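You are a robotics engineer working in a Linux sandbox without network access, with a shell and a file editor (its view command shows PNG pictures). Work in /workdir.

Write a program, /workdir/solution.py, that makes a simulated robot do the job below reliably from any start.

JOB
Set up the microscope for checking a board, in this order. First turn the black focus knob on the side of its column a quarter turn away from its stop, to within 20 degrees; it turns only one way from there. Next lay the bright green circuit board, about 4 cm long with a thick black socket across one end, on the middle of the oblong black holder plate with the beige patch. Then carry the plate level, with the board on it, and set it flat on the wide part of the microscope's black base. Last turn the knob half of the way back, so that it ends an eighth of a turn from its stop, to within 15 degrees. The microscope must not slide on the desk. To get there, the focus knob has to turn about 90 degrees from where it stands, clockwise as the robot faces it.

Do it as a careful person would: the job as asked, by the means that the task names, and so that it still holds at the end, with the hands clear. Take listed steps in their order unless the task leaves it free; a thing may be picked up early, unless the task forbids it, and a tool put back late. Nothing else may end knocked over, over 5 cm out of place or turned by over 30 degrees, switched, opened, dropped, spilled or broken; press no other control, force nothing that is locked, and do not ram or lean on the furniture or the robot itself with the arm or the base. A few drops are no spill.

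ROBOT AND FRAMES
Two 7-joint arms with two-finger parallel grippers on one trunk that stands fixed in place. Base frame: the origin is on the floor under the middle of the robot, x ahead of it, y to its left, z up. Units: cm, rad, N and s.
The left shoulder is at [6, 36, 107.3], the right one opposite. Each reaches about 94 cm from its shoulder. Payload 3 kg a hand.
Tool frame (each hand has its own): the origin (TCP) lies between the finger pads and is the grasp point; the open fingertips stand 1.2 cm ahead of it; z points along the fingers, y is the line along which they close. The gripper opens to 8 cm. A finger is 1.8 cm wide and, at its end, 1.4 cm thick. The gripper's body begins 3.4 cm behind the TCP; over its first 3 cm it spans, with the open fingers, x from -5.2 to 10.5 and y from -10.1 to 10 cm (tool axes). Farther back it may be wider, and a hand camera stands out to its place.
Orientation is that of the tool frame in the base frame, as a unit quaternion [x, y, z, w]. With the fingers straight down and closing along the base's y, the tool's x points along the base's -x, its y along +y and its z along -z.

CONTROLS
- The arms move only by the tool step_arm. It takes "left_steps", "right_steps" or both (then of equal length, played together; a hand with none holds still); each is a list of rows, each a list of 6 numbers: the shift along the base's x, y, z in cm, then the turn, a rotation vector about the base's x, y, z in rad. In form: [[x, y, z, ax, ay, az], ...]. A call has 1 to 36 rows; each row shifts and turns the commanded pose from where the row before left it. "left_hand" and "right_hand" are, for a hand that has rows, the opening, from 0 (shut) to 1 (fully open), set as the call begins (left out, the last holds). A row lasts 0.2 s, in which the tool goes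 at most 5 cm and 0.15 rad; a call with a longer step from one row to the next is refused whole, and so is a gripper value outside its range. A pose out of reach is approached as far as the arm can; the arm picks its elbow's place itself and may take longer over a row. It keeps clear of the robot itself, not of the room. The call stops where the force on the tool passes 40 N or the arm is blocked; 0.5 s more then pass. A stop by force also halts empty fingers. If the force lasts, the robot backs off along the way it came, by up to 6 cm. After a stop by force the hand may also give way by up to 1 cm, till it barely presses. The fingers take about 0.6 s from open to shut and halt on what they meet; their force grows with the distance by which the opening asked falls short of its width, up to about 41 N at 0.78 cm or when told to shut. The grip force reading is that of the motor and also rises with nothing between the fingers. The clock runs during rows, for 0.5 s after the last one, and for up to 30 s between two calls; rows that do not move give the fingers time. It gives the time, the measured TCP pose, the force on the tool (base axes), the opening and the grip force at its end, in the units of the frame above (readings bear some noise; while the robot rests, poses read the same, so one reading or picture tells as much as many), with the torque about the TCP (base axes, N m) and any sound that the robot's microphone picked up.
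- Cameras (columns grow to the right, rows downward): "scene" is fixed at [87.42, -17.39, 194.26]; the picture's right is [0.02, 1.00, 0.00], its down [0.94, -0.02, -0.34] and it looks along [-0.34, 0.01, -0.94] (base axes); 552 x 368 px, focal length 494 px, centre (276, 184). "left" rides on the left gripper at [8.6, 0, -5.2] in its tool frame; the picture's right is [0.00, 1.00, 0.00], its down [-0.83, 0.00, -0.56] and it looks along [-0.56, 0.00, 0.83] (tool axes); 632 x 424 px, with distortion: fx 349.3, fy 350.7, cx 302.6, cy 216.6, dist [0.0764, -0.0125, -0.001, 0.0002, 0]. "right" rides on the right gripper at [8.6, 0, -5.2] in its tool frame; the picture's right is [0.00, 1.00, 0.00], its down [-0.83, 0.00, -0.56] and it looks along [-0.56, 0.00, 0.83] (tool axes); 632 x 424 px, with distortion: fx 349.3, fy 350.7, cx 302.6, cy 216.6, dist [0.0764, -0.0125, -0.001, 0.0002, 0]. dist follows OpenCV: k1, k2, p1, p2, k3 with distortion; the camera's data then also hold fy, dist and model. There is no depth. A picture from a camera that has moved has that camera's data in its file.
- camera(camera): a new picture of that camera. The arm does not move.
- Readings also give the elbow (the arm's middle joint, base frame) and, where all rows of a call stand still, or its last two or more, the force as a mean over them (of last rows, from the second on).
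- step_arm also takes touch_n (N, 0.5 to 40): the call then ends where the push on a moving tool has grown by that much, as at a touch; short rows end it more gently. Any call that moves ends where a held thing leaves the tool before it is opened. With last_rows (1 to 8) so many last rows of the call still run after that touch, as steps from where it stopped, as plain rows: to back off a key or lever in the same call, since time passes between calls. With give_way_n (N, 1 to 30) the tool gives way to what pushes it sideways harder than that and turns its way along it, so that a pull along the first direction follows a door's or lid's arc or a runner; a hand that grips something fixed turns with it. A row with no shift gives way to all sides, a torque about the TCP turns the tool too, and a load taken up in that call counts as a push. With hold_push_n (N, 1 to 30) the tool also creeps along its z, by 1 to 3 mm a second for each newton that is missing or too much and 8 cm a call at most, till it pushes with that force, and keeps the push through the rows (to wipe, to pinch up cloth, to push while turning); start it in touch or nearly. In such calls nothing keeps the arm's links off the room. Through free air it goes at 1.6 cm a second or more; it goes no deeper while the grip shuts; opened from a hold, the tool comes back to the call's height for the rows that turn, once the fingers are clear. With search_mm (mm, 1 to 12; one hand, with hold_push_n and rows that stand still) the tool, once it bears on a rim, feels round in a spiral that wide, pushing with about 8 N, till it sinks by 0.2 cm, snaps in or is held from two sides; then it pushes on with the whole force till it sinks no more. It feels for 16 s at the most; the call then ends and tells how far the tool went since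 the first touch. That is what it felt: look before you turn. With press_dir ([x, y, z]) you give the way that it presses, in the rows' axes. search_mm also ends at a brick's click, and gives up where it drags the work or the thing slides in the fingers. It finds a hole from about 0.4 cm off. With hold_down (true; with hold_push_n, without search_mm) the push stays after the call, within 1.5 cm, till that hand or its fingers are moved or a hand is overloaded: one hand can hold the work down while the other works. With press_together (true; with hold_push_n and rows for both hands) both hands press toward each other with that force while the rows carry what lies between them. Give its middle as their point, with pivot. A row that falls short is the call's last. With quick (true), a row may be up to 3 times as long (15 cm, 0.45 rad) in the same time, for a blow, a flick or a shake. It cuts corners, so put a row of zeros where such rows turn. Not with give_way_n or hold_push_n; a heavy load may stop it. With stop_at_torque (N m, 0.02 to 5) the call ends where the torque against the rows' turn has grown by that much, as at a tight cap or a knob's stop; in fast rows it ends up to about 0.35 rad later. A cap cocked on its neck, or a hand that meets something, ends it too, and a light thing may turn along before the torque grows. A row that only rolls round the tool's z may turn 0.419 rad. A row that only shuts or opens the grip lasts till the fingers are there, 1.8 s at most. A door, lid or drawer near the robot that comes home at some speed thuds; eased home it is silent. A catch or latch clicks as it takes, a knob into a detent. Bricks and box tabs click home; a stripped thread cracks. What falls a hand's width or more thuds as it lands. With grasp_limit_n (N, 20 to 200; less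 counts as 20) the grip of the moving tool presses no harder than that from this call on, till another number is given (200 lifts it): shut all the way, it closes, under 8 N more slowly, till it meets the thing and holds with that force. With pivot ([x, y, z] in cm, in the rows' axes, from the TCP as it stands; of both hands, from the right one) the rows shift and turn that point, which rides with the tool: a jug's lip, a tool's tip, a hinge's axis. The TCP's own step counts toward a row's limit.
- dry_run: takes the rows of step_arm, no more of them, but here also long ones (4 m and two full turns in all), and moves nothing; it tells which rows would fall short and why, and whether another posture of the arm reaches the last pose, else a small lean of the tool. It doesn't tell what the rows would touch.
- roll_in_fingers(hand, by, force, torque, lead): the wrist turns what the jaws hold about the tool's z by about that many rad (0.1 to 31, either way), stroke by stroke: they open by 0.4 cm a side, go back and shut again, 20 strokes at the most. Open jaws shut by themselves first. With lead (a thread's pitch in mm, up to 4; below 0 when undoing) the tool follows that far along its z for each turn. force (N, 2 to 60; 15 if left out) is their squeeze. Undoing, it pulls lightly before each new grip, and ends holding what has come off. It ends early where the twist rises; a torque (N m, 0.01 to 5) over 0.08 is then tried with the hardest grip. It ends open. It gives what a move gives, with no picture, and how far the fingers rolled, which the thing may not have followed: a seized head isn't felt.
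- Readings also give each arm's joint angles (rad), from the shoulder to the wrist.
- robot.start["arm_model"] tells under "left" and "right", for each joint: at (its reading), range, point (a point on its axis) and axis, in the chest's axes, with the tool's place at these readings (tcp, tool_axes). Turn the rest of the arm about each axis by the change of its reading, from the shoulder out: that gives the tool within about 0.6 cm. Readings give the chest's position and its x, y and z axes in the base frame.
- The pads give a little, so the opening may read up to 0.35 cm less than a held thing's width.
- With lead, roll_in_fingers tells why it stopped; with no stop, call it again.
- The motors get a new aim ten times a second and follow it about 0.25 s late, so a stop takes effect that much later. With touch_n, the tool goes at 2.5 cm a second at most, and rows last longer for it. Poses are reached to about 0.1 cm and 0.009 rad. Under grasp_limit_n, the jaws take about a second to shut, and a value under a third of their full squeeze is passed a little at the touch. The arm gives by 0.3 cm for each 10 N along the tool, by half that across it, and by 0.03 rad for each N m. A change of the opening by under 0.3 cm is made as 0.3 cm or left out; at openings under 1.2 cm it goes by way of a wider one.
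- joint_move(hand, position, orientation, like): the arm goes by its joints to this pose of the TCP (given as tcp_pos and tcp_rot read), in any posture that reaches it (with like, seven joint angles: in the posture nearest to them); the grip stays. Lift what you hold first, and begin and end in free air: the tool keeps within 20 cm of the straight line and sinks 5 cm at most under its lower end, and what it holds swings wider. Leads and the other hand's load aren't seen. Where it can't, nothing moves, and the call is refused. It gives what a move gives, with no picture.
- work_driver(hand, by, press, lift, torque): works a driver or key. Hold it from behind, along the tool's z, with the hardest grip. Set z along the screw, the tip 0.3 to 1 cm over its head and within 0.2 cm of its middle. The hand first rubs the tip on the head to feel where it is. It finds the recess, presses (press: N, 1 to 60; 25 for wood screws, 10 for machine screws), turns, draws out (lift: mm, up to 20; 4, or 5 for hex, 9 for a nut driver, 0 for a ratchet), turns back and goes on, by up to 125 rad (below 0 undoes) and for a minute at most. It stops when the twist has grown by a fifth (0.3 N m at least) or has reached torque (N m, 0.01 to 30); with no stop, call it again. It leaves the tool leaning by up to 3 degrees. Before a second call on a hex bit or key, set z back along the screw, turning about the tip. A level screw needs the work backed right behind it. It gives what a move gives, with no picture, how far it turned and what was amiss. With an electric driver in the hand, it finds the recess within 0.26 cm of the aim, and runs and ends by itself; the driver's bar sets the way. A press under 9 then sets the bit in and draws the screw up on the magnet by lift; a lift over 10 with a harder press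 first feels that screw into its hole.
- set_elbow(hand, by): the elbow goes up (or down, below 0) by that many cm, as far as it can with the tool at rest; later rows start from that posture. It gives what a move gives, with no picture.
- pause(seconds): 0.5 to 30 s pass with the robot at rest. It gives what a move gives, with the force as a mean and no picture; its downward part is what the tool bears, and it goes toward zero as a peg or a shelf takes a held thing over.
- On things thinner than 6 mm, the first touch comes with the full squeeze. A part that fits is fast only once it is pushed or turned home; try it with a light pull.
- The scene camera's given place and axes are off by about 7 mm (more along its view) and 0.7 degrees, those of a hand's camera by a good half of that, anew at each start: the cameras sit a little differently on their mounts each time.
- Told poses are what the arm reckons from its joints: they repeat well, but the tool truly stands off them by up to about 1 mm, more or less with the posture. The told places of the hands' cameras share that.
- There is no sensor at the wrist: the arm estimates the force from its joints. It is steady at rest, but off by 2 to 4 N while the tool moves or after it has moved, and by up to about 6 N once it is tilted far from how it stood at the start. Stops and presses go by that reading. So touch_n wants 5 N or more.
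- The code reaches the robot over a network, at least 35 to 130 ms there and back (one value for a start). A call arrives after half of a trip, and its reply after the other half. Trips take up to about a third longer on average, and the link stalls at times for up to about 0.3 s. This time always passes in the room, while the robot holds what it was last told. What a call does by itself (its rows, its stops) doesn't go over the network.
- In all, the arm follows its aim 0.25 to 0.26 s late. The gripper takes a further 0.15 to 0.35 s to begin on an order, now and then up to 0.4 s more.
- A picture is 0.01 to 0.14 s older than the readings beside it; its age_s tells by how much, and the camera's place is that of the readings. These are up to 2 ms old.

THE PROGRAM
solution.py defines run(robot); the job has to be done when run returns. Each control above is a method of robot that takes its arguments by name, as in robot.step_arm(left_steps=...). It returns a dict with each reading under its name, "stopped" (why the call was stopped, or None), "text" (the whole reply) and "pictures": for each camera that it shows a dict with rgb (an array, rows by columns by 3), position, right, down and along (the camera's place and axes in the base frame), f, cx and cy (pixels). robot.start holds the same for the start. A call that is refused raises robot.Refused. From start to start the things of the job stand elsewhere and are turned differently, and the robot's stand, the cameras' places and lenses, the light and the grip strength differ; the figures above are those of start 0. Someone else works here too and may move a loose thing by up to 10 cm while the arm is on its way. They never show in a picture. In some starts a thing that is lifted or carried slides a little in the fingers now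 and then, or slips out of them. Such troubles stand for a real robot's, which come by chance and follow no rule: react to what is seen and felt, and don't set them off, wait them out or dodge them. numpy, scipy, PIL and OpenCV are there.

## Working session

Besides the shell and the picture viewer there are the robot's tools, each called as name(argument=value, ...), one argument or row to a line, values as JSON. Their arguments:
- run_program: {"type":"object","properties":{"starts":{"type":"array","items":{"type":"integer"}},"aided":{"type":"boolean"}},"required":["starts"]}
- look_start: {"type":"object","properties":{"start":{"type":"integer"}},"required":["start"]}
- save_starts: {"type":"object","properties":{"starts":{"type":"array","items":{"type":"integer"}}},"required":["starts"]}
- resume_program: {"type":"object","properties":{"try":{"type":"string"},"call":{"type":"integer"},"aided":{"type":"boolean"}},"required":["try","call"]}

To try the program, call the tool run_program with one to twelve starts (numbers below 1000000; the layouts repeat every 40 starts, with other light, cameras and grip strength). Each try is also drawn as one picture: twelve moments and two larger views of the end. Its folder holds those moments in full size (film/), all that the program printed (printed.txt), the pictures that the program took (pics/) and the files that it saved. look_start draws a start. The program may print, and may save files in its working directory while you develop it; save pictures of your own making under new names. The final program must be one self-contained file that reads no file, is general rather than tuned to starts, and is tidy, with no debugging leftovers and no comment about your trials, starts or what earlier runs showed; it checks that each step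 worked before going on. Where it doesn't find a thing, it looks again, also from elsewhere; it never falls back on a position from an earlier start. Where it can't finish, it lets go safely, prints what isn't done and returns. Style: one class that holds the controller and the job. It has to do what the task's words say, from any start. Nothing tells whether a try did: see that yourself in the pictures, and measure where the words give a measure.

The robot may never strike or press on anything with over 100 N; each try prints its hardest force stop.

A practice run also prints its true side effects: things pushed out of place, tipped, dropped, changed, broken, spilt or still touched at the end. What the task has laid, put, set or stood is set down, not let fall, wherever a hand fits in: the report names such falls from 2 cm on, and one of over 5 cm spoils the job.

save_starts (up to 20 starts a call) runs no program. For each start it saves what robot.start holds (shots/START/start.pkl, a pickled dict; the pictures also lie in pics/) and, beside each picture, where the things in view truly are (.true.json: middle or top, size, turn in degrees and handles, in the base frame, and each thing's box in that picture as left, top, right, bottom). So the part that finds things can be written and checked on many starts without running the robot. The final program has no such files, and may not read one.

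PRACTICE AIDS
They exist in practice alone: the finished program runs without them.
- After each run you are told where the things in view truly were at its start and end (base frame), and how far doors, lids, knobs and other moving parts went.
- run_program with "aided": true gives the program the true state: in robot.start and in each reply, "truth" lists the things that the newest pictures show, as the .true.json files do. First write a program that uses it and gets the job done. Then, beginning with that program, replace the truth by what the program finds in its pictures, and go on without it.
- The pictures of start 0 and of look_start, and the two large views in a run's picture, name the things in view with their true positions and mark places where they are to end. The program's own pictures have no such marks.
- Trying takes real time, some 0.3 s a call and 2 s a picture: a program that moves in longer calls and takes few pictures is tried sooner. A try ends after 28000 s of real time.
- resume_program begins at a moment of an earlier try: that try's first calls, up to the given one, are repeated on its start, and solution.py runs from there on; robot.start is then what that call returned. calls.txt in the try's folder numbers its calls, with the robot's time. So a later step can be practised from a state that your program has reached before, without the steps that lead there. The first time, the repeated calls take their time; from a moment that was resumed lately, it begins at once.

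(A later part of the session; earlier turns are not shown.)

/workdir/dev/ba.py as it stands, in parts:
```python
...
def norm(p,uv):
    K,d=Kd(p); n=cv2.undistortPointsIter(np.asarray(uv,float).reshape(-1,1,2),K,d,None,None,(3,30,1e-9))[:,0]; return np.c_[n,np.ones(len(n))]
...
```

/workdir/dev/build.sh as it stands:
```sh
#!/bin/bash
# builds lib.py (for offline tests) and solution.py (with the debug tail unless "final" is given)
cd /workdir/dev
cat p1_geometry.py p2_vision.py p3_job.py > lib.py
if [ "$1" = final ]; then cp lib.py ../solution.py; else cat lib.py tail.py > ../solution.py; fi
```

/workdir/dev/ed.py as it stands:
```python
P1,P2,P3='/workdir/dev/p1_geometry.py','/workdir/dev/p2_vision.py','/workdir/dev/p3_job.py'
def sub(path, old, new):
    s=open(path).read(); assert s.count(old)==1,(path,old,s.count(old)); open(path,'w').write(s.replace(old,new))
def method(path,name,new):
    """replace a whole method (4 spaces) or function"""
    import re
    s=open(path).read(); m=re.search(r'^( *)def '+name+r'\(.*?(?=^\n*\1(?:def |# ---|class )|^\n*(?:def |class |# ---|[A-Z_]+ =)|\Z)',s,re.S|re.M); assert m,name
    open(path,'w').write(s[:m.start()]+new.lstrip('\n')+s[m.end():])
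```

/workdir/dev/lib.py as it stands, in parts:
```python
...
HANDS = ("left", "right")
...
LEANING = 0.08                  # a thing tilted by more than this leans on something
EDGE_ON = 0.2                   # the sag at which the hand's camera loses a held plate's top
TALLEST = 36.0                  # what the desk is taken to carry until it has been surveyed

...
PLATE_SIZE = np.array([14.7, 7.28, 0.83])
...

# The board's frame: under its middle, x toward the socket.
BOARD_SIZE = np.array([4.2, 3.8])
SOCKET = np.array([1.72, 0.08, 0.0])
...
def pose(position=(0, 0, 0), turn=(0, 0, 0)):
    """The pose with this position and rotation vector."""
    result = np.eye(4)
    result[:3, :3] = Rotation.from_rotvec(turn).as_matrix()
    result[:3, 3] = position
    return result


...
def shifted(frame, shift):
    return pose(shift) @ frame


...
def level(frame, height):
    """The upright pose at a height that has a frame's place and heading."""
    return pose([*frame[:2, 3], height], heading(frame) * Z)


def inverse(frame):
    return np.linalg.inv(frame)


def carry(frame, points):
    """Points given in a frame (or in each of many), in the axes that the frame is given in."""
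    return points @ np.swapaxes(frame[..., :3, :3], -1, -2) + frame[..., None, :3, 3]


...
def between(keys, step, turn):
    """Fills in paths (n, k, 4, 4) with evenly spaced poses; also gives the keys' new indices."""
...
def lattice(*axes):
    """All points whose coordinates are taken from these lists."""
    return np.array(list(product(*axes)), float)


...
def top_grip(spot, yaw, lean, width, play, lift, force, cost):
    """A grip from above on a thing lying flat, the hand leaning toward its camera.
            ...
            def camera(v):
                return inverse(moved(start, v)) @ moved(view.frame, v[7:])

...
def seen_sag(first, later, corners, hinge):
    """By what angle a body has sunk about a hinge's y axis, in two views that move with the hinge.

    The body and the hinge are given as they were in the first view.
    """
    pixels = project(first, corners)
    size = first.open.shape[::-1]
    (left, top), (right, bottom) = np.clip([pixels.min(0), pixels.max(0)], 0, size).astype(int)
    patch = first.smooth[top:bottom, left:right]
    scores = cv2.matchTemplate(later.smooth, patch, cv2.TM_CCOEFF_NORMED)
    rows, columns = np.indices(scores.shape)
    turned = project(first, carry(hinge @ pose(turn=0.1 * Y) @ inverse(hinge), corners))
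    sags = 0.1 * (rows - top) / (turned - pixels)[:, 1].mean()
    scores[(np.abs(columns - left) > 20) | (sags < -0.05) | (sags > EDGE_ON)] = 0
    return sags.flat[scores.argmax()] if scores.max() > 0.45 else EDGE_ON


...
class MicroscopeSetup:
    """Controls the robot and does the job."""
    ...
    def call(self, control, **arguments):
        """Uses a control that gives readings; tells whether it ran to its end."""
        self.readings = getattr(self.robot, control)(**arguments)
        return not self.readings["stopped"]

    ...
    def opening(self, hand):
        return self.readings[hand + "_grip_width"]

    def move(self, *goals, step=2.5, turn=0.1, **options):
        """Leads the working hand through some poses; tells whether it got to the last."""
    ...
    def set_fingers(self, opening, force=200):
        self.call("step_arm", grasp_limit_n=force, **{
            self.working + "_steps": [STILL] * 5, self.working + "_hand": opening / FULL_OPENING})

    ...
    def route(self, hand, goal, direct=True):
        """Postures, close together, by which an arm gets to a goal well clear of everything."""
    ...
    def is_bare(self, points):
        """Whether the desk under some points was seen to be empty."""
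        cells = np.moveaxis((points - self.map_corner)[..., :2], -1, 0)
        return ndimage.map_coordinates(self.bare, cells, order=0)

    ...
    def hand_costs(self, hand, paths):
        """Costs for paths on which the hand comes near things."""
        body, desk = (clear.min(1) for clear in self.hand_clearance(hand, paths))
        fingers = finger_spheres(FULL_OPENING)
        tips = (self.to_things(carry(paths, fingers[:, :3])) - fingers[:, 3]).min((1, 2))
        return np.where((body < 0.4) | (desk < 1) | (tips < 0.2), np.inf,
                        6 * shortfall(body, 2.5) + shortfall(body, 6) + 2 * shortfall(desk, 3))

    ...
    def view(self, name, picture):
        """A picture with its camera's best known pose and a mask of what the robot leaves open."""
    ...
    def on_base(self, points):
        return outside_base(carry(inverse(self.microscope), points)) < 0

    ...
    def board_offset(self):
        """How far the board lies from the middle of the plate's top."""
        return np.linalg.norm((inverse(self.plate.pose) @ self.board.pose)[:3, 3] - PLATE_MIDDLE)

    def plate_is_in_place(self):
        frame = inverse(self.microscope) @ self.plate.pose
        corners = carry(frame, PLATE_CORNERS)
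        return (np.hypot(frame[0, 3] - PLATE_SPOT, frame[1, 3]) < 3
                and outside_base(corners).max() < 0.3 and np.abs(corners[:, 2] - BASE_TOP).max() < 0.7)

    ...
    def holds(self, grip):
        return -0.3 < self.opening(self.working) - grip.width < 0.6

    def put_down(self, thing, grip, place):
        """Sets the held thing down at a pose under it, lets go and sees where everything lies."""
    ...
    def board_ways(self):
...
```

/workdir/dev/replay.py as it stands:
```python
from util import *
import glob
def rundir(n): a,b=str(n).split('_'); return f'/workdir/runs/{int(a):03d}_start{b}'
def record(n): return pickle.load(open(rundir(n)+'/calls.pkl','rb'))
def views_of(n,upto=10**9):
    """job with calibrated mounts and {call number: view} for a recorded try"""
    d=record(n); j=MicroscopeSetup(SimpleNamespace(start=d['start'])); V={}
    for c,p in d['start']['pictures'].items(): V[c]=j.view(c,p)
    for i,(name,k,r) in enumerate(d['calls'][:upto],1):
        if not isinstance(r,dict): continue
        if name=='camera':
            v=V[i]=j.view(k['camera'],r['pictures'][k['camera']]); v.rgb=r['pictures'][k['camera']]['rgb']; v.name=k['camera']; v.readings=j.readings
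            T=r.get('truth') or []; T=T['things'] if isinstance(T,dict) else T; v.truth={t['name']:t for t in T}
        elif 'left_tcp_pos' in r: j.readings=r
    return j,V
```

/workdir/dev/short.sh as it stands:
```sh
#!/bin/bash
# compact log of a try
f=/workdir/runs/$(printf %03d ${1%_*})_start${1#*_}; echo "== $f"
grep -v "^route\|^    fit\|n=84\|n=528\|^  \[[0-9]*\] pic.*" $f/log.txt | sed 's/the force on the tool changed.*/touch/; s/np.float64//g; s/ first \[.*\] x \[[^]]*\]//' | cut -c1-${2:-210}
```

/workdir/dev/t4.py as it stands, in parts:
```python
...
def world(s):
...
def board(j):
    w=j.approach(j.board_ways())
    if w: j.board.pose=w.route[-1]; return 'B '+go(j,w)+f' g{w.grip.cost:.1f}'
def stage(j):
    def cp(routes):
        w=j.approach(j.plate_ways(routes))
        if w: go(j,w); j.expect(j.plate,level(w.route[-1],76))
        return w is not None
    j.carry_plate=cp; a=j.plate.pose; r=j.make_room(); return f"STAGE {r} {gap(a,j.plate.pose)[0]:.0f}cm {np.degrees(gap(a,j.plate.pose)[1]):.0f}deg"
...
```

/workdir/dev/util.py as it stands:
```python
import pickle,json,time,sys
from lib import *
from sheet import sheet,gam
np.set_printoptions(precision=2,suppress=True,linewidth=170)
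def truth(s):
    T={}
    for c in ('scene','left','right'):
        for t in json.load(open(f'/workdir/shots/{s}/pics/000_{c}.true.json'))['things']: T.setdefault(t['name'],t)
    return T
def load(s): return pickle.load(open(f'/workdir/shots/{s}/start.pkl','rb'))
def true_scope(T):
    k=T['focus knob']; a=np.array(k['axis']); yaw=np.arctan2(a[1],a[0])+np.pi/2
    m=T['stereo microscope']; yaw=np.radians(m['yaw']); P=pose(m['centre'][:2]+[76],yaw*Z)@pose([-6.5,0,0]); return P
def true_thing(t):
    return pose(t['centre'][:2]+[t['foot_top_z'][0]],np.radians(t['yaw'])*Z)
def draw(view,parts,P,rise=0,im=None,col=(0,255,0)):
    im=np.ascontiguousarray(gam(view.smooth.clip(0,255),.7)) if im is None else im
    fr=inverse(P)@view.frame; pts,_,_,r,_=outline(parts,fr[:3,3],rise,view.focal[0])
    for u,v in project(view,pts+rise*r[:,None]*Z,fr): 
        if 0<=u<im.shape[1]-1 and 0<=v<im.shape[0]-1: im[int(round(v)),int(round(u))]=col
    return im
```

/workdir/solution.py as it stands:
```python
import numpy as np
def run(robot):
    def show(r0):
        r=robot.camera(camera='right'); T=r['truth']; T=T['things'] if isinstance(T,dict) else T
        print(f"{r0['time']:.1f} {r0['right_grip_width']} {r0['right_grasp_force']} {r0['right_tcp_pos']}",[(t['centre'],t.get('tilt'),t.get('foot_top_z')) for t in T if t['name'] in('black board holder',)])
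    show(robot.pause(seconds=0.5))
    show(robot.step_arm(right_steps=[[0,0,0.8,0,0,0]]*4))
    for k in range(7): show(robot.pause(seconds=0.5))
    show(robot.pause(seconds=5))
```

```bash
cd /workdir/dev && cat > t15.py <<'EOF'
from replay import *
import os
rows=[]
for f in sorted(glob.glob('/workdir/runs/01[0-4]_*/calls.pkl')):
    d=pickle.load(open(f,'rb')); R=d['start']; cur=None; lastP=None
    for i,(n,k,r) in enumerate(d['calls'],1):
        if not isinstance(r,dict): continue
        if n=='camera':
            T=r.get('truth') or []; T=T['things'] if isinstance(T,dict) else T; T={t['name']:t for t in T}
            if 'black board holder' in T:
                t=T['black board holder']
                if cur is not None: cur['tilts'].append((t['tilt'],round(R['time']-cur['t0'])))
                else: lastP=t
            continue
        R=r
        for h in HANDS:
            if k.get(h+'_hand')==0 and abs(r[h+'_grip_width']-7.17)<0.3:
                tool=pose(r[h+'_tcp_pos'],Rotation.from_quat(r[h+'_tcp_rot']).as_rotvec()); lean=np.arccos(-tool[2,2])
                loc=(inverse(true_thing(lastP))@tool)
                cur=dict(run=os.path.dirname(f)[-12:],h=h[0],lean=lean,corner=tool[2,3]-76-1.2*np.cos(lean)-.85*np.sin(lean),x=loc[0,3],skew=np.degrees(np.arcsin(loc[0,1])),F=r[h+'_grasp_force'],w=r[h+'_grip_width'],t0=r['time'],tilts=[]); rows.append(cur)
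            elif (k.get(h+'_hand') or 0)>0 or (cur and cur['h']==h[0] and r[h+'_grip_width']<6): cur=None
for c in sorted(rows,key=lambda c:(round(c['lean'],1)>0.35,c['corner'])):
    if len(c['tilts'])>1: print(f"{c['run']:>12} {c['h']} lean {c['lean']:.2f} corner {c['corner']:.2f} x {c['x']:5.1f} skew {c['skew']:4.1f} F {c['F']:.0f} w {c['w']}",' '.join(f'{a}@{b}' for a,b in c['tilts'][1:]))
EOF
python t15.py
```

```text
/012_start20 l lean 0.31 corner 0.15 x   6.0 skew  0.6 F 41 w 7.19 1@4 1@10 1@16 1@19
/011_start17 l lean 0.43 corner 0.04 x   6.1 skew  0.5 F 35 w 7.18 0@9
s/012_start2 r lean 0.45 corner 0.08 x   6.1 skew  0.9 F 40 w 7.17 1@4 0@9 0@13 1@18
s/012_start3 l lean 0.44 corner 0.08 x   6.3 skew  0.3 F 42 w 7.18 0@4 0@10 0@18 0@22
/012_start12 l lean 0.44 corner 0.08 x   6.2 skew  0.3 F 38 w 7.16 0@4 1@11 0@17 0@22
/013_start19 l lean 0.44 corner 0.09 x  -6.4 skew -0.3 F 36 w 7.17 0@4 0@10 0@17 0@22
/012_start16 l lean 0.44 corner 0.09 x  -6.1 skew  0.8 F 39 w 7.18 0@4 0@12 1@21 0@25
s/012_start8 l lean 0.44 corner 0.09 x   6.2 skew  0.4 F 40 w 7.17 1@4 0@8 0@12 0@21
/013_start23 r lean 0.44 corner 0.10 x  -6.3 skew  0.0 F 32 w 7.17 0@4 1@10 1@16 1@25
/012_start18 l lean 0.44 corner 0.11 x  -6.2 skew  0.4 F 42 w 7.16 0@4
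/012_start20 l lean 0.44 corner 0.11 x   6.2 skew  0.6 F 41 w 7.16 0@4 0@12 5@20 2@25
/013_start12 l lean 0.43 corner 0.12 x   6.4 skew -0.0 F 39 w 7.16 1@4 4@11 1@17 1@22
/014_start32 l lean 0.44 corner 0.12 x   6.3 skew  1.0 F 32 w 7.17 1@4 0@13 1@20 0@24
s/012_start1 l lean 0.44 corner 0.12 x   6.2 skew -0.1 F 42 w 7.18 0@4 1@11 0@19 1@24
/013_start21 r lean 0.44 corner 0.14 x  -6.1 skew  0.8 F 40 w 7.18 1@4 6@8 1@12 1@17
/014_start33 l lean 0.44 corner 0.14 x   6.2 skew  0.7 F 41 w 7.17 1@5 1@14 1@24 1@28
/013_start24 l lean 0.44 corner 0.14 x   6.3 skew -0.2 F 44 w 7.17 0@4 0@8 0@14 0@18
/014_start37 l lean 0.44 corner 0.14 x  -6.3 skew -0.1 F 36 w 7.18 3@4 1@12 1@21 0@26
s/011_start7 l lean 0.44 corner 0.14 x   6.2 skew -0.3 F 37 w 7.17 1@9
s/012_start6 l lean 0.43 corner 0.14 x  -6.2 skew  0.3 F 43 w 7.18 0@4 0@9 1@14 0@18
/012_start10 l lean 0.43 corner 0.14 x   6.4 skew -1.1 F 44 w 7.16 1@4 1@10 1@16 1@21
s/014_start9 r lean 0.45 corner 0.15 x  -6.4 skew -0.1 F 32 w 7.18 1@4 1@12 1@19 1@24
/012_start18 l lean 0.44 corner 0.15 x  -6.1 skew -0.4 F 42 w 7.16 0@4 0@8 0@12 0@17
/011_start34 l lean 0.44 corner 0.15 x  -6.3 skew -0.5 F 35 w 7.18 0@9
/013_start20 l lean 0.45 corner 0.16 x   6.1 skew  0.3 F 41 w 7.16 1@4 6@12 2@16 2@21
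s/011_start9 r lean 0.45 corner 0.16 x  -6.3 skew -0.1 F 32 w 7.18 0@16
/014_start39 l lean 0.44 corner 0.16 x   6.3 skew -0.3 F 40 w 7.18 2@4 1@12 0@19 0@24
/014_start11 l lean 0.44 corner 0.16 x  -6.3 skew -0.1 F 38 w 7.17 0@4 0@12 0@21 0@25
/013_start30 l lean 0.44 corner 0.16 x  -6.3 skew -0.4 F 38 w 7.18 0@4 1@10 1@15 0@25
/014_start26 l lean 0.44 corner 0.16 x  -6.3 skew  0.1 F 42 w 7.17 0@4 0@10 6@16 7@22
/013_start29 r lean 0.44 corner 0.16 x  -6.3 skew  0.1 F 40 w 7.17 0@4
/014_start38 r lean 0.44 corner 0.17 x  -6.3 skew  0.6 F 40 w 7.16 0@4 0@11 0@19 0@24
s/011_start4 l lean 0.43 corner 0.17 x  -6.3 skew  0.2 F 37 w 7.16 4@13
/013_start27 l lean 0.43 corner 0.17 x  -6.3 skew  0.0 F 40 w 7.17 0@4 0@9 0@16 0@20
/012_start36 l lean 0.43 corner 0.17 x  -6.4 skew  0.4 F 42 w 7.17 1@4 1@9 1@14 1@23
/011_start26 l lean 0.44 corner 0.18 x  -6.3 skew -0.1 F 42 w 7.17 0@12
/011_start11 l lean 0.44 corner 0.18 x  -6.3 skew -0.4 F 38 w 7.17 0@11
/013_start25 l lean 0.43 corner 0.18 x  -6.4 skew  0.3 F 36 w 7.18 0@4 0@10 0@15 0@24
/011_start15 l lean 0.44 corner 0.20 x  -6.2 skew -0.1 F 33 w 7.17 0@9
/014_start31 l lean 0.44 corner 0.20 x   6.2 skew  0.3 F 36 w 7.16 0@4 0@9 0@14 0@19
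/014_start35 l lean 0.44 corner 0.23 x   6.3 skew  0.1 F 42 w 7.17 0@4 0@8 0@12 1@21
/013_start21 r lean 0.44 corner 0.24 x  -6.6 skew -0.1 F 40 w 7.18 13@4 12@11
/012_start20 l lean 0.46 corner 0.26 x   6.2 skew  0.9 F 41 w 7.16 1@4 1@12 13@16 12@21 12@26
s/011_start0 r lean 0.45 corner 0.26 x  -6.3 skew  0.7 F 41 w 7.15 1@10
/013_start29 r lean 0.44 corner 0.27 x  -6.2 skew  0.1 F 40 w 7.17 1@4 4@10
/013_start29 r lean 0.39 corner 0.60 x  -6.4 skew  0.4 F 40 w 7.17 0@4 1@7 0@11 0@16
```

```bash
cd /workdir/dev && ./short.sh 14_38 120 | grep -n "take \|touch_down\|locate" | tail -9; cat > gtest.py <<'EOF'

def run(robot):
    hand=HAND; j=MicroscopeSetup.__new__(MicroscopeSetup); j.robot=robot; j.readings=robot.pause(seconds=0.5); j.working=hand
    def plate():
        T=robot.camera(camera=hand)['truth']; T=T['things'] if isinstance(T,dict) else T
        return [t for t in T if t['name']=='black board holder'][0]
    for x,lean,corner in CASES:
        t=plate(); P=pose([*t['centre'][:2],76],np.radians(t['yaw'])*Z)
        end=0 if (inverse(P)@j.tool(hand))[0,3]>0 else np.pi
        g=P@top_grip(x*np.cos(end)*X,end,lean,7.28,1,corner,200,0).tool
        j.move(shifted(g,1.2*Z)); j.move(g,step=0.5); out=[]
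        for force in FORCES:
            j.set_fingers(0,force); w=j.opening(hand); f=j.readings[hand+'_grasp_force']
            j.move(shifted(g,1.5*Z),step=0.8); j.call('pause',seconds=3); out.append(f"F{f:.0f} w{w} tilt {plate()['tilt']}")
            j.move(g,step=0.5); j.set_fingers(8)
        print(x,lean,corner,'|',' | '.join(out))
EOF
(cat lib.py; echo "HAND='right'; FORCES=(20,); CASES=[(x,l,c) for l in (0.44,0.3,0.15) for c in (0.05,0.2) for x in (5.6,5.9,6.2,6.5,6.8)]"; cat gtest.py) > ../solution.py
```

```text
18:locate [65] t=109 cpu=0.4 circuit board True (53.94,16.91,76.72|83.9 t0.0)
20:locate [73] t=122 cpu=0.4 holder plate True (53.97,16.78,75.84|-5.5 t0.7)
21:locate [73] t=122 cpu=0.2 circuit board True (54.27,16.88,76.62|85.6 t0.0)
22:locate [76] t=125 cpu=0.4 holder plate True (53.80,16.76,75.89|-5.4 t0.0)
24:touch_down [78] t=130 cpu=0.0 0.95 of 1.60 tcp [47.67 17.32 77.52]
25:take [80] t=133 cpu=1.1 holder plate True width 7.16
31:touch_down [96] t=160 cpu=0.0 0.67 of 1.60 tcp [ 56.11 -14.67  79.25]
32:locate [101] t=168 cpu=0.4 holder plate True (56.12,-20.86,77.63|-89.6 t0.5)
33:locate [101] t=168 cpu=0.2 circuit board True (56.24,-21.14,78.41|1.1 t0.0)
```

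resume_program(
  try="014_start38",
  call=76,
  aided=true,
)

```text
start 38: the program ran to its end; ended at 493 s after 271 calls; force stops 0; side effects: board holder is still touched; picture: runs/018_start38/film.png
truly, at the start (base frame, cm): focus knob middle [65.9, -17.4, 96.0], turned to -0.0 degrees (shut 0.0, open 300.0); green test board middle [46.1, 2.5, 76.3], turned 89.0 degrees; board holder top [53.9, 17.2, 76.8], turned -5.0 degrees; black board holder middle [53.9, 16.8, 76.5], turned -5.0 degrees; stereo microscope middle [59.4, -21.5, 92.6], turned -180.0 degrees; microscope light key middle [65.9, -21.5, 109.4], slid to -0.0 (shut 0.0, open 0.2); microscope head middle [57.7, -22.1, 97.2], slid to -0.0 (shut 0.0, open 5.0)
truly, at the end (base frame, cm): focus knob middle [65.9, -17.4, 97.5], turned to 89.3 degrees (shut 0.0, open 300.0); green test board middle [53.4, 16.6, 77.2], turned 88.0 degrees; board holder top [53.2, 16.9, 76.8], turned -1.0 degrees; black board holder middle [53.2, 16.5, 76.5], turned -1.0 degrees; stereo microscope middle [59.4, -21.5, 92.6], turned -180.0 degrees; blue screen cloth middle [71.9, 22.2, 76.3], its own corners [[75.8, 18.2, 76.3], [75.8, 26.0, 76.3], [68.0, 26.2, 76.3], [68.0, 18.4, 76.3]], 100% lying open; blue phone battery middle [72.5, 13.2, 76.2], turned 94.0 degrees; alcohol pump pot middle [73.5, 29.5, 79.4], turned 90.0 degrees; alcohol pump dish middle [73.5, 29.5, 83.8], slid to -0.0 (shut 0.0, open 0.6); rosin pot lid middle [80.1, 18.4, 78.7], turned 90.0 degrees; amber rosin pot middle [80.1, 18.4, 77.1], turned 90.0 degrees; wireless charging pad middle [73.0, 41.0, 76.4], turned 90.0 degrees; first organiser lid middle [82.6, 21.4, 77.7], turned to -0.0 degrees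 (shut 0.0, open 120.0); second organiser lid middle [82.6, 23.8, 77.7], turned to -0.0 degrees (shut 0.0, open 120.0); black rubber pad middle [76.4, -3.3, 76.0], turned 90.0 degrees; small plastic sleeve middle [83.3, 15.3, 76.0], its own corners [[79.1, 12.4, 76.0], [88.4, 14.7, 76.0], [87.6, 18.2, 76.0], [78.3, 15.9, 76.0]], 100% lying open
truly, parts that move: focus knob turns from 0 (shut) to 300 (open) degrees: -0 at the start, -0 to 89.3 on the way, 89.3 at the end; microscope light key slides from 0 (shut) to 2 (open) mm: -0 at the start, -0 to -0 on the way, -0 at the end; microscope head slides from 0 (shut) to 50 (open) mm: -0 at the start, -0 to 14.9 on the way, 14.9 at the end; alcohol pump dish slides from 0 (shut) to 6 (open) mm: -0 at the start, -0 to -0 on the way, -0 at the end; first organiser lid turns from 0 (shut) to 120 (open) degrees: -0 at the start, -0 to -0 on the way, -0 at the end; second organiser lid turns from 0 (shut) to 120 (open) degrees: -0 at the start, -0 to -0 on the way, -0 at the end; third organiser lid turns from 0 (shut) to 120 (open) degrees: -0 at the start, -0 to -0 on the way, -0 at the end
5.6 0.44 0.05 | F20 w7.18 tilt 6
5.9 0.44 0.05 | F21 w7.18 tilt 0
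6.2 0.44 0.05 | F20 w7.18 tilt 6
6.5 0.44 0.05 | F22 w7.18 tilt 5
6.8 0.44 0.05 | F21 w7.18 tilt 6
5.6 0.44 0.2 | F21 w7.18 tilt 6
5.9 0.44 0.2 | F20 w7.18 tilt 7
6.2 0.44 0.2 | F20 w7.18 tilt 6
6.5 0.44 0.2 | F21 w7.18 tilt 6
6.8 0.44 0.2 | F19 w7.16 tilt 6
5.6 0.3 0.05 | F20 w7.18 tilt 6
5.9 0.3 0.05 | F21 w7.18 tilt 0
6.2 0.3 0.05 | F21 w7.18 tilt 6
6.5 0.3 0.05 | F21 w7.18 tilt 6
6.8 0.3 0.05 | F20 w7.18 tilt 6
5.6 0.3 0.2 | F20 w7.18 tilt 6
5.9 0.3 0.2 | F20 w7.18 tilt 6
6.2 0.3 0.2 | F21 w7.18 tilt 6
6.5 0.3 0.2 | F20 w7.18 tilt 0
6.8 0.3 0.2 | F20 w7.18 tilt 6
5.6 0.15 0.05 | F21 w7.18 tilt 3
5.9 0.15 0.05 | F20 w7.18 tilt 5
6.2 0.15 0.05 | F21 w7.18 tilt 6
6.5 0.15 0.05 | F20 w7.18 tilt 6
6.8 0.15 0.05 | F22 w7.18 tilt 6
5.6 0.15 0.2 | F20 w7.18 tilt 1
5.9 0.15 0.2 | F20 w7.18 tilt 6
6.2 0.15 0.2 | F20 w7.2 tilt 6
6.5 0.15 0.2 | F20 w7.18 tilt 6
6.8 0.15 0.2 | F20 w7.18 tilt 0
```

```bash
cd /workdir/dev && (cat lib.py; echo "HAND='right'; FORCES=(24,28,32); CASES=[(x,l,c) for l in (0.44,0.3,0.15) for c in (0.05,0.2) for x in (5.6,6.2,6.7)]+[(x,0.44,0.1) for x in (5,4.5,4,3)]"; cat gtest.py) > ../solution.py
```

```text
(no output)
```

resume_program(
  try="014_start38",
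  call=76,
  aided=true,
)

```text
start 38: the program ran to its end; ended at 828 s after 463 calls; force stops 1, the hardest at 40 N; side effects: none; picture: runs/019_start38/film.png
truly, at the start (base frame, cm): focus knob middle [65.9, -17.4, 96.0], turned to -0.0 degrees (shut 0.0, open 300.0); green test board middle [46.1, 2.5, 76.3], turned 89.0 degrees; board holder top [53.9, 17.2, 76.8], turned -5.0 degrees; black board holder middle [53.9, 16.8, 76.5], turned -5.0 degrees; stereo microscope middle [59.4, -21.5, 92.6], turned -180.0 degrees; microscope light key middle [65.9, -21.5, 109.4], slid to -0.0 (shut 0.0, open 0.2); microscope head middle [57.7, -22.1, 97.2], slid to -0.0 (shut 0.0, open 5.0)
truly, at the end (base frame, cm): focus knob middle [65.9, -17.4, 97.5], turned to 89.3 degrees (shut 0.0, open 300.0); green test board middle [54.7, 17.2, 77.2], turned 84.0 degrees; board holder top [54.8, 17.4, 76.8], turned -5.0 degrees; black board holder middle [54.7, 17.0, 76.5], turned -5.0 degrees; stereo microscope middle [59.4, -21.5, 92.6], turned -180.0 degrees; blue screen cloth middle [71.9, 22.2, 76.3], its own corners [[75.8, 18.2, 76.3], [75.8, 26.0, 76.3], [68.0, 26.2, 76.3], [68.0, 18.4, 76.3]], 100% lying open; blue phone battery middle [72.5, 13.2, 76.2], turned 94.0 degrees; alcohol pump pot middle [73.5, 29.5, 79.4], turned 90.0 degrees; alcohol pump dish middle [73.5, 29.5, 83.8], slid to -0.0 (shut 0.0, open 0.6); amber rosin pot middle [80.1, 18.4, 77.1], turned 90.0 degrees; rosin pot lid middle [80.1, 18.4, 78.7], turned 90.0 degrees; first organiser lid middle [82.6, 21.4, 77.7], turned to -0.0 degrees (shut 0.0, open 120.0); second organiser lid middle [82.6, 23.8, 77.7], turned to -0.0 degrees (shut 0.0, open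 120.0); small plastic sleeve middle [83.3, 15.3, 76.0], its own corners [[79.1, 12.4, 76.0], [88.4, 14.7, 76.0], [87.6, 18.2, 76.0], [78.3, 15.9, 76.0]], 100% lying open; wireless charging pad middle [73.0, 41.0, 76.4], turned 90.0 degrees; black rubber pad middle [76.4, -3.3, 76.0], turned 90.0 degrees
truly, parts that move: focus knob turns from 0 (shut) to 300 (open) degrees: -0 at the start, -0 to 89.3 on the way, 89.3 at the end; microscope light key slides from 0 (shut) to 2 (open) mm: -0 at the start, -0 to -0 on the way, -0 at the end; microscope head slides from 0 (shut) to 50 (open) mm: -0 at the start, -0 to -0 on the way, -0 at the end; alcohol pump dish slides from 0 (shut) to 6 (open) mm: -0 at the start, -0 to -0 on the way, -0 at the end; first organiser lid turns from 0 (shut) to 120 (open) degrees: -0 at the start, -0 to -0 on the way, -0 at the end; second organiser lid turns from 0 (shut) to 120 (open) degrees: -0 at the start, -0 to -0 on the way, -0 at the end
5.6 0.44 0.05 | F24 w7.18 tilt 1 | F24 w7.18 tilt 6 | F32 w7.18 tilt 0
6.2 0.44 0.05 | F25 w7.18 tilt 4 | F24 w7.18 tilt 6 | F31 w7.18 tilt 0
6.7 0.44 0.05 | F24 w7.18 tilt 6 | F24 w7.18 tilt 6 | F31 w7.18 tilt 6
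5.6 0.44 0.2 | F24 w7.18 tilt 6 | F24 w7.18 tilt 6 | F32 w7.18 tilt 1
6.2 0.44 0.2 | F24 w7.18 tilt 6 | F24 w7.18 tilt 6 | F32 w7.18 tilt 6
6.7 0.44 0.2 | F24 w7.16 tilt 6 | F24 w7.16 tilt 6 | F31 w7.16 tilt 6
5.6 0.3 0.05 | F26 w7.18 tilt 0 | F24 w7.18 tilt 0 | F31 w7.18 tilt 0
6.2 0.3 0.05 | F25 w7.18 tilt 2 | F24 w7.18 tilt 2 | F31 w7.18 tilt 1
6.7 0.3 0.05 | F25 w7.18 tilt 6 | F25 w7.18 tilt 6 | F30 w7.18 tilt 6
5.6 0.3 0.2 | F25 w7.18 tilt 0 | F24 w7.18 tilt 0 | F32 w7.18 tilt 1
6.2 0.3 0.2 | F24 w7.18 tilt 6 | F24 w7.18 tilt 6 | F31 w7.18 tilt 0
6.7 0.3 0.2 | F24 w7.16 tilt 6 | F24 w7.18 tilt 7 | F31 w7.16 tilt 0
5.6 0.15 0.05 | F24 w7.18 tilt 0 | F24 w7.18 tilt 0 | F32 w7.18 tilt 1
6.2 0.15 0.05 | F25 w7.18 tilt 0 | F24 w7.18 tilt 0 | F31 w7.18 tilt 0
6.7 0.15 0.05 | F24 w7.18 tilt 6 | F24 w7.18 tilt 6 | F30 w7.18 tilt 6
5.6 0.15 0.2 | F23 w7.18 tilt 0 | F24 w7.18 tilt 4 | F30 w7.18 tilt 0
6.2 0.15 0.2 | F23 w7.16 tilt 1 | F25 w7.16 tilt 1 | F31 w7.18 tilt 0
6.7 0.15 0.2 | F25 w7.16 tilt 6 | F24 w7.16 tilt 6 | F31 w7.18 tilt 7
5 0.44 0.1 | F24 w7.18 tilt 0 | F23 w7.18 tilt 0 | F31 w7.18 tilt 0
4.5 0.44 0.1 | F25 w7.18 tilt 0 | F24 w7.18 tilt 0 | F29 w7.18 tilt 0
4 0.44 0.1 | F24 w7.18 tilt 0 | F24 w7.18 tilt 1 | F31 w7.18 tilt 0
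3 0.44 0.1 | F25 w7.18 tilt 0 | F24 w7.18 tilt 1 | F31 w7.18 tilt 1
```

```bash
cd /workdir/dev && grep -n "^locate.*holder\|^take " ../runs/014_start31/log.txt | tail -5 | cut -c1-100; (cat lib.py; echo "HAND='left'; FORCES=(20,24); CASES=[(x,0.44,c) for c in (0.05,0.15,0.25) for x in (3.8,4.4,4.8,5.2,5.6)]+[(x,0.3,0.1) for x in (5,5.4,5.8)]"; cat gtest.py) > ../solution.py; cat t4.py
```

```text
101:locate [68] t=112 cpu=0.5 holder plate True (41.33,50.14,75.97|48.9 t0.9)
129:locate [76] t=124 cpu=0.4 holder plate True (41.31,50.06,75.80|49.1 t0.7)
153:locate [79] t=128 cpu=0.5 holder plate True (41.37,50.10,75.85|49.2 t0.2)
156:take [83] t=136 cpu=1.3 holder plate True width 7.16
180:locate [104] t=166 cpu=0.5 holder plate True (65.08,35.35,77.52|134.3 t1.5)
from util import *
import lib
pts,D=pickle.load(open('world.pkl','rb'))
class Job(MicroscopeSetup):
    def assume(self,q): self.readings[self.working+'_joint angles']=q; self.segs+=1; return True
    segs=0
def world(s):
    d=load(s); T=truth(s); j=Job(SimpleNamespace(start=d)); j.readings=dict(d); j.desk,j.desk_half=D[s]; j.suppose_walls()
    for h in HANDS: j.choose_rest(h)
    j.microscope=true_scope(T); j.walls=[w for w in j.walls if w@j.microscope[:,3]<j.desk_half[0]]
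    j.plate.pose=true_thing(T['black board holder']); j.board.pose=true_thing(T['green test board'])
    table=ground(np.r_[j.desk[:2,3],76],80,1.); j.map_corner=table[0,0]; loc=carry(inverse(j.desk),table)
    j.bare=j.on_desk(table,0)&(loc[...,1]<-3)&(outside_base(carry(inverse(j.microscope),table))>1)
    P=carry(j.desk@pose([j.desk_half[0],-j.desk_half[1],0]),pts); local=carry(inverse(j.microscope),P); P=P[(to_microscope(local,0)>3.5)&(outside_base(local)>1.5)]
    j.clutter=clutter_distances(P-j.map_corner,j.bare&False); return j
def go(j,w):
    path=between(np.array([w.keys]),3,.15)[0][0]; q=w.posture[None]; Q=[]
    for P in path: q=solve(j.arms[w.hand],P[None],q,6)[0]; Q.append(q[0])
    Q=np.array(Q); a=j.arms[w.hand]; j.readings[w.hand+'_joint angles']=w.posture if hasattr(w,'degrees') else Q[-1]
    return f"{w.hand[0]} c{w.cost:.1f} h{j.hand_clearance(w.hand,path)[0].min():.1f} l{j.link_clearance(w.hand,*forward(a,Q)[1:]).min():.0f} m{np.minimum(Q-a.low,a.high-Q).min():.2f}"
def knob(j,deg):
    w=j.approach(j.knob_ways(deg))
    return f"K/{deg/w.degrees:.0f} {go(j,w)} lean{np.degrees(np.arcsin(w.grip[1,0])):.0f}" if w else 'K NONE'
def plate(j):
    w=j.approach(j.plate_ways(j.base_routes()))
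    if not w: return None
    e=(inverse(j.microscope)@w.route[2])[:2,3]; p=(inverse(j.microscope)@w.route[-1])[1,3]
    return 'P '+go(j,w)+f' t{np.degrees(np.arccos(-w.grip.tool[2,2])):.0f} e{e[0]:.0f},{e[1]:.0f} s{p:.1f}'
def board(j):
    w=j.approach(j.board_ways())
    if w: j.board.pose=w.route[-1]; return 'B '+go(j,w)+f' g{w.grip.cost:.1f}'
def stage(j):
    def cp(routes):
        w=j.approach(j.plate_ways(routes))
        if w: go(j,w); j.expect(j.plate,level(w.route[-1],76))
        return w is not None
    j.carry_plate=cp; a=j.plate.pose; r=j.make_room(); return f"STAGE {r} {gap(a,j.plate.pose)[0]:.0f}cm {np.degrees(gap(a,j.plate.pose)[1]):.0f}deg"
if __name__=='__main__':
  if len(sys.argv)>2: lib.PLATE_SPOT=float(sys.argv[2])
  for s in eval(sys.argv[1]):
    t=time.time(); o=[]
    try:
        j=world(s); o.append(knob(j,90)); j.rise=1.5
        for f in (board,plate):
            r=f(j)
            if not r: o.append(stage(j)); r=f(j)
            o.append(r or 'NONE')
        o.append(knob(j,-45))
    except RuntimeError as e: o.append(str(e))
    print(s,' | '.join(o),f'{time.time()-t:.0f}s',flush=True)
```

resume_program(
  try="014_start31",
  call=79,
  aided=true,
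)

```text
start 31: the program ran to its end; ended at 534 s after 271 calls; force stops 0; side effects: none; picture: runs/020_start31/film.png
truly, at the start (base frame, cm): focus knob middle [69.6, 44.9, 96.0], turned to -0.0 degrees (shut 0.0, open 300.0); green test board middle [33.0, 64.7, 76.3], turned -108.0 degrees; board holder top [41.1, 50.4, 76.8], turned 49.0 degrees; black board holder middle [41.4, 50.1, 76.5], turned 49.0 degrees; stereo microscope middle [67.9, 37.4, 92.6], turned -135.0 degrees; microscope light key middle [72.4, 42.0, 109.4], slid to -0.0 (shut 0.0, open 0.2)
truly, at the end (base frame, cm): focus knob middle [69.6, 44.9, 97.5], turned to 89.8 degrees (shut 0.0, open 300.0); green test board middle [41.1, 50.5, 77.2], turned -44.0 degrees; board holder top [41.0, 50.6, 76.8], turned 48.0 degrees; black board holder middle [41.3, 50.3, 76.5], turned 48.0 degrees; stereo microscope middle [67.9, 37.4, 92.6], turned -135.0 degrees; blue phone battery middle [52.6, 71.2, 76.2], turned 139.0 degrees; blue screen cloth middle [45.7, 77.1, 76.3], its own corners [[51.4, 77.1, 76.3], [45.8, 82.6, 76.3], [40.2, 77.2, 76.3], [45.7, 71.7, 76.3]], 100% lying open; black rubber pad middle [67.0, 62.3, 76.0], turned 135.0 degrees; amber rosin pot middle [54.3, 80.2, 77.1], turned 135.0 degrees; rosin pot lid middle [54.3, 80.2, 78.7], turned 135.0 degrees; white plastic sleeve middle [63.3, 75.1, 76.0], its own corners [[64.4, 65.8, 76.1], [70.9, 80.4, 76.0], [62.2, 84.4, 76.0], [55.6, 69.7, 76.0]], 100% lying open; white-battery phone frame middle [63.9, 76.3, 76.3], turned 63.0 degrees; beige pocket book middle [74.0, 52.1, 76.5], turned 136.0 degrees; alcohol pump pot middle [41.7, 83.4, 79.4], turned 135.0 degrees; small plastic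 sleeve middle [58.8, 80.3, 76.0], its own corners [[57.8, 75.3, 76.0], [62.8, 83.5, 76.0], [59.7, 85.4, 76.0], [54.7, 77.1, 76.0]], 100% lying open; alcohol pump dish middle [41.7, 83.4, 83.8], slid to -0.0 (shut 0.0, open 0.6)
truly, parts that move: focus knob turns from 0 (shut) to 300 (open) degrees: -0 at the start, -0 to 89.8 on the way, 89.8 at the end; microscope light key slides from 0 (shut) to 2 (open) mm: -0 at the start, -0 to -0 on the way, -0 at the end; microscope head slides from 0 (shut) to 50 (open) mm: -0 at the start, -0 to 15 on the way, 15 at the end; alcohol pump dish slides from 0 (shut) to 6 (open) mm: -0 at the start, -0 to -0 on the way, -0 at the end; first organiser lid turns from 0 (shut) to 120 (open) degrees: -0 at the start, -0 to -0 on the way, -0 at the end; second organiser lid turns from 0 (shut) to 120 (open) degrees: -0 at the start, -0 to -0 on the way, -0 at the end; third organiser lid turns from 0 (shut) to 120 (open) degrees: -0 at the start, -0 to -0 on the way, -0 at the end
3.8 0.44 0.05 | F18 w7.18 tilt 0 | F23 w7.18 tilt 0
4.4 0.44 0.05 | F19 w7.18 tilt 0 | F22 w7.18 tilt 0
4.8 0.44 0.05 | F18 w7.18 tilt 4 | F22 w7.18 tilt 0
5.2 0.44 0.05 | F18 w7.18 tilt 6 | F23 w7.18 tilt 0
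5.6 0.44 0.05 | F19 w7.18 tilt 0 | F22 w7.18 tilt 0
3.8 0.44 0.15 | F18 w7.18 tilt 1 | F22 w7.18 tilt 1
4.4 0.44 0.15 | F18 w7.18 tilt 0 | F22 w7.18 tilt 0
4.8 0.44 0.15 | F18 w7.18 tilt 0 | F22 w7.18 tilt 0
5.2 0.44 0.15 | F18 w7.2 tilt 7 | F22 w7.18 tilt 1
5.6 0.44 0.15 | F19 w7.18 tilt 6 | F22 w7.18 tilt 6
3.8 0.44 0.25 | F18 w7.18 tilt 1 | F22 w7.18 tilt 1
4.4 0.44 0.25 | F19 w7.18 tilt 4 | F22 w7.18 tilt 1
4.8 0.44 0.25 | F19 w7.18 tilt 7 | F23 w7.18 tilt 0
5.2 0.44 0.25 | F18 w7.18 tilt 6 | F22 w7.18 tilt 7
5.6 0.44 0.25 | F18 w7.18 tilt 6 | F22 w7.18 tilt 0
5 0.3 0.1 | F19 w7.18 tilt 0 | F22 w7.18 tilt 0
5.4 0.3 0.1 | F19 w7.18 tilt 0 | F22 w7.18 tilt 1
5.8 0.3 0.1 | F19 w7.18 tilt 0 | F22 w7.18 tilt 0
```

```bash
cd /workdir/dev && cp final_015.py ../solution.py && grep -n "def expect" -A14 p3_job.py && grep -n "def plate_ways" -A80 p3_job.py
```

```text
676:    def expect(self, thing, frame):
677-        """Takes a thing to be at a pose, together with what lies on it."""
678-        if thing is self.plate and self.board_offset() < 4:
679-            self.board.pose = frame @ inverse(thing.pose) @ self.board.pose
680-        thing.pose = frame
681-
682-    def take_back(self, thing, way, passed):
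683-        """Returns a held thing from the last key pose that it has passed to where it was taken."""
684-        if self.holds(way.grip):
685-            self.move(*way.keys[passed:1:-1], step=1, turn=0.06, touch_n=10)
686-        self.put_down(thing, way.grip, way.keys[1] @ inverse(way.grip.tool))
687-
688-    def board_ways(self):
689-        board, plate = self.board, self.plate
690-        grips = [top_grip(SOCKET, quarter * np.pi / 2, lean, SOCKET_SIZE[1 - quarter % 2], play=0.9,
732:    def plate_ways(self, routes):
733-        plate = self.plate
734-        height = carry(self.microscope, np.array([PLATE_SPOT, 0, BASE_TOP + 1.7]))[0, 2]
735-        lifted = level(plate.pose, height)
736-        grips = [top_grip(6.2 * np.cos(end) * X, end, lean, PLATE_SIZE[1], play=1, lift=0.1,
737-                          force=200, cost=0) for end in (0, np.pi) for lean in (0.3, 0.44)]
738-        ways = []
739-        for grip, (place, entry, cost) in product(self.usable(plate, grips), routes):
740-            flip = pose(turn=np.pi * (grip.tool[0, 3] < 0) * Z)
741-            place, entry = place @ flip, level(entry @ flip, height)
742-            turn = wrapped(heading(entry) - heading(lifted))
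743-            for angle, detour in product({turn, turn - np.sign(turn) * 2 * np.pi}, (0, -8, 8)):
744-                if abs(angle) < 5:
745-                    middle = pose((lifted[:3, 3] + entry[:3, 3]) / 2 + detour * self.desk[:3, 1],
746-                                  (heading(lifted) + angle / 2) * Z)
747-                    route = [lifted, middle, entry, level(place, height), place]
748-                    length = gap(np.array(route[:-1]), np.array(route[1:]))[0].sum()
749-                    ways.append(self.carrying(plate, grip, route, cost + length / 30 + abs(angle) / 4))
750-        return ways
751-
752-    def carry_plate(self, routes):
753-        """Tries once to carry the plate by one of some routes; False if the arms can do none.
754-
755-        Where the plate sags in the fingers, the hand tips back to keep it level.
756-        """
757-        plate = self.plate
758-        way = self.approach(self.plate_ways(routes))
759-        if way is None or not self.take(plate, way):
760-            return way is not None
761-        view, hinge, planned = self.look(), self.tool(way.hand), way.keys[2:6]
762-        goal, setbacks, sag = 2, 0, 0.0
763-        while goal < 6 and setbacks < 3 and self.holds(way.grip):
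764-            if self.move(*way.keys[max(goal - 1, 2):goal + 1], step=1, turn=0.06, touch_n=10):
765-                goal += 1
766-            else:
767-                setbacks += 1
768-            sag = max(sag, seen_sag(view, self.look(), carry(plate.pose, PLATE_FIELD), hinge))
769-            way.keys[2:6] = [key @ pose(turn=-sag * Y) for key in planned]
770-        if sag > 0.03 and self.holds(way.grip):
771-            print(f"The {plate.name} has slid by about {np.degrees(sag):.0f} degrees in the fingers.")
772-        if goal < 6:
773-            self.take_back(plate, way, max(goal - 1, 2))
774-        else:
775-            self.put_down(plate, way.grip, way.route[-1])
776-        return True
777-
778-    def make_room(self):
779-        """Sets the plate on a bare part of the desk from where the arms can go on; False if none."""
780-        plate, board = self.plate, self.board
781-        poses, laden = (plate.pose, board.pose), self.board_offset() < 4
782-        outline = lattice(np.arange(-9, 9.1, 1.5), np.arange(-6, 6.1, 1.5), [0])
783-        spots = carry(self.desk, lattice(np.arange(-60, 61, 5), np.arange(-20, 21, 4), [0]))
784-        places = np.array([pose([*spot[:2], self.desk_height], yaw * Z)
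785-                           for spot, yaw in product(spots, np.arange(8) * np.pi / 4)])
786-        points = carry(places, outline)
787-        free = self.is_bare(points).all(1)
788-        if not laden:
789-            free &= np.linalg.norm(points - board.pose[:3, 3], axis=-1).min(1) > 5
790-        places = places[free]
791-        lengths = gap(places, plate.pose)[0] + gap(places, self.microscope)[0]
792-        for place in places[np.argsort(lengths * self.random.uniform(1, 1.5, len(places)))[:60]]:
793-            self.expect(plate, place)
794-            onward = ((self.board_offset() < 0.8 or self.plan(self.board_ways()))
795-                      and self.plan(self.plate_ways(self.base_routes())))
796-            plate.pose, board.pose = poses
797-            ends = [place, place @ pose(turn=np.pi * Z)]
798-            if onward and self.carry_plate([(end, end, 0) for end in ends]):
799-                return True
800-        return False
801-
802-
803-def run(robot):
804-    MicroscopeSetup(robot).run()
```

```bash
cd /workdir/dev && grep -h "stopped step_arm {'touch_n': 10}" ../runs/01[234]_*/log.txt | cut -c1-130; cat > e4.py <<'EOF'
from ed import *
sub(P1,'''EDGE_ON = 0.2                   # the sag at which the hand's camera loses a held plate's top
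''','''LOOSE = 0.14                    # a plate that sags by more than this has to be taken anew
''')
sub(P1,'''
# The board's frame:''','''PLATE_ROOM = np.array(list(product(np.arange(-9, 9.1, 1.5), np.arange(-6, 6.1, 1.5), [0])))
# Grips across the plate: distance from its middle, lean and cost. Those far out hold it less firmly.
PLATE_GRIPS = [(4.4, 0.44, 0), (5.2, 0.44, 2), (5.4, 0.3, 1), (6.0, 0.44, 7)]

# The board's frame:''')
sub(P2,'''    The body and the hinge are given as they were in the first view.
''','''    The body and the hinge are given as they were in the first view. One that is no longer
    recognised has sunk as far as can be seen.
''')
sub(P2,'''    scores[(np.abs(columns - left) > 20) | (sags < -0.05) | (sags > EDGE_ON)] = 0
    return sags.flat[scores.argmax()] if scores.max() > 0.45 else EDGE_ON
''','''    edge_on = 0.2
    scores[(np.abs(columns - left) > 20) | (sags < -0.05) | (sags > edge_on)] = 0
    return sags.flat[scores.argmax()] if scores.max() > 0.45 else edge_on
''')
method(P3,'is_bare','''
    def has_room(self, places):
        """Whether the desk was seen to be empty where a plate would lie at a pose (or at many)."""
        points = carry(places, PLATE_ROOM)
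        cells = np.moveaxis((points - self.map_corner)[..., :2], -1, 0)
        return (ndimage.map_coordinates(self.bare, cells, order=0) & ~self.on_base(points)).all(-1)
''')
sub(P3,'''    def plate_is_in_place(self):''','''    def plate_is_laden(self):
        frame = inverse(self.plate.pose) @ self.board.pose
        return (np.abs(frame[:2, 3]) < self.plate.half).all()

    def plate_is_in_place(self):''')
sub(P3,"        if thing is self.plate and self.board_offset() < 4:\n","        if thing is self.plate and self.plate_is_laden():\n")
method(P3,'take_back','''
    def take_back(self, thing, way, passed):
        """Sets a held thing down under the last key pose passed that has room, or where it was taken."""
        place, last = way.keys[1] @ inverse(way.grip.tool), 2
        for k in range(3, passed + 1):
            below = level(way.route[k - 2], self.desk_height)
            if self.has_room(below):
                place, last = below, k
        if self.holds(way.grip):
            self.move(*way.keys[passed:last - 1:-1], step=1, turn=0.06, touch_n=10)
        self.put_down(thing, way.grip, place)
''')
sub(P3,'''        grips = [top_grip(6.2 * np.cos(end) * X, end, lean, PLATE_SIZE[1], play=1, lift=0.1,
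                          force=200, cost=0) for end in (0, np.pi) for lean in (0.3, 0.44)]
''','''        grips = [top_grip(out * np.cos(end) * X, end, lean, PLATE_SIZE[1], play=1, lift=0.05,
                          force=200, cost=cost) for end in (0, np.pi) for out, lean, cost in PLATE_GRIPS]
''')
sub(P3,'''        Where the plate sags in the fingers, the hand tips back to keep it level.
''','''        Where the plate sags a little in the fingers, the hand tips back to keep it level.
''')
sub(P3,"setbacks < 3 and self.holds(way.grip):","setbacks < 3 and sag < LOOSE and self.holds(way.grip):")
sub(P3,'''        poses, laden = (plate.pose, board.pose), self.board_offset() < 4
        outline = lattice(np.arange(-9, 9.1, 1.5), np.arange(-6, 6.1, 1.5), [0])
''','''        poses = plate.pose, board.pose
''')
sub(P3,'''        points = carry(places, outline)
        free = self.is_bare(points).all(1)
        if not laden:
            free &= np.linalg.norm(points - board.pose[:3, 3], axis=-1).min(1) > 5
''','''        free = self.has_room(places)
        if not self.plate_is_laden():
            free &= np.linalg.norm(carry(places, PLATE_ROOM) - board.pose[:3, 3], axis=-1).min(1) > 5
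''')
EOF
python e4.py && ./build.sh && cp final_015.py ../solution.py && awk 'length>104 {print FILENAME": "FNR": "length}' lib.py
sed -i "s/f' t{np.degrees(np.arccos(-w.grip.tool\[2,2\])):.0f} e/f' x{abs(w.grip.tool[0,3]):.1f} e/" t4.py
cat > t16.py <<'EOF'
from t4 import *
j=world(9); j.rise=1.5
j.plate.pose=pose([75.8,-3.4,76],np.radians(-26)*Z); j.board.pose=pose([82.3,-5,76.83],np.radians(-104)*Z)
W=j.board_ways(); print(len(W), j.plate_is_laden())
for h in HANDS:
    paths=between(np.array([w.keys for w in W]),4,.25)[0]
    st=np.linalg.norm(paths[...,:3,3]-20.7*paths[...,:3,2]-j.arms[h].points[1],axis=-1).max(1)
    print(h,np.sort(st)[:12].round(1), j.hand_costs(h,paths[np.argsort(st)[:12]]).round(1))
print(board(j)); 
j.board.pose=pose([82.3,-5,76.83],np.radians(-104)*Z); t=time.time(); print(stage(j),time.time()-t); print(board(j),plate(j))
EOF
OMP_NUM_THREADS=1 python t16.py
```

```text
  [104] stopped step_arm {'touch_n': 10} stopped in row 4 (left hand): the held thing left the tool; the commanded pose is now the
  [108] stopped step_arm {'touch_n': 10} stopped in row 9 (left hand): the held thing left the tool; the commanded pose is now the
  [182] stopped step_arm {'touch_n': 10} stopped in row 6 (left hand): the force on the tool changed by as much as was asked; the 
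  [185] stopped step_arm {'touch_n': 10} stopped in row 10 (left hand): the force on the tool changed by as much as was asked; the
  [188] stopped step_arm {'touch_n': 10} stopped in row 9 (left hand): the force on the tool changed by as much as was asked; the 
  [91] stopped step_arm {'touch_n': 10} stopped in row 7 (right hand): the force on the tool changed by as much as was asked; the 
  [111] stopped step_arm {'touch_n': 10} stopped in row 7 (right hand): the held thing left the tool; the commanded pose is now th
  [139] stopped step_arm {'touch_n': 10} stopped in row 6 (right hand): the held thing left the tool; the commanded pose is now th
  [99] stopped step_arm {'touch_n': 10} stopped in row 4 (left hand): the held thing left the tool; the commanded pose is now the 
lib.py: 1437: 105
lib.py: 1496: 105
64 True
left [86.2 86.2 86.2 86.2 86.2 86.2 86.2 86.2 86.2 86.2 86.2 86.2] [0.2 0.2 0.2 0.2 0.2 0.2 0.5 0.5 0.1 0.1 0.1 0.1]
right [78.6 78.6 78.6 78.6 78.6 78.6 78.6 78.6 81.9 81.9 81.9 81.9] [inf inf inf inf inf inf inf inf 2.3 2.3 2.3 2.3]
None
STAGE True 6cm 26deg 2.3992528915405273
B l c4.2 h7.8 l14 m0.50 g1.5 P r c21.3 h0.7 l5 m0.21 x6.0 e9,8 s1.5
```

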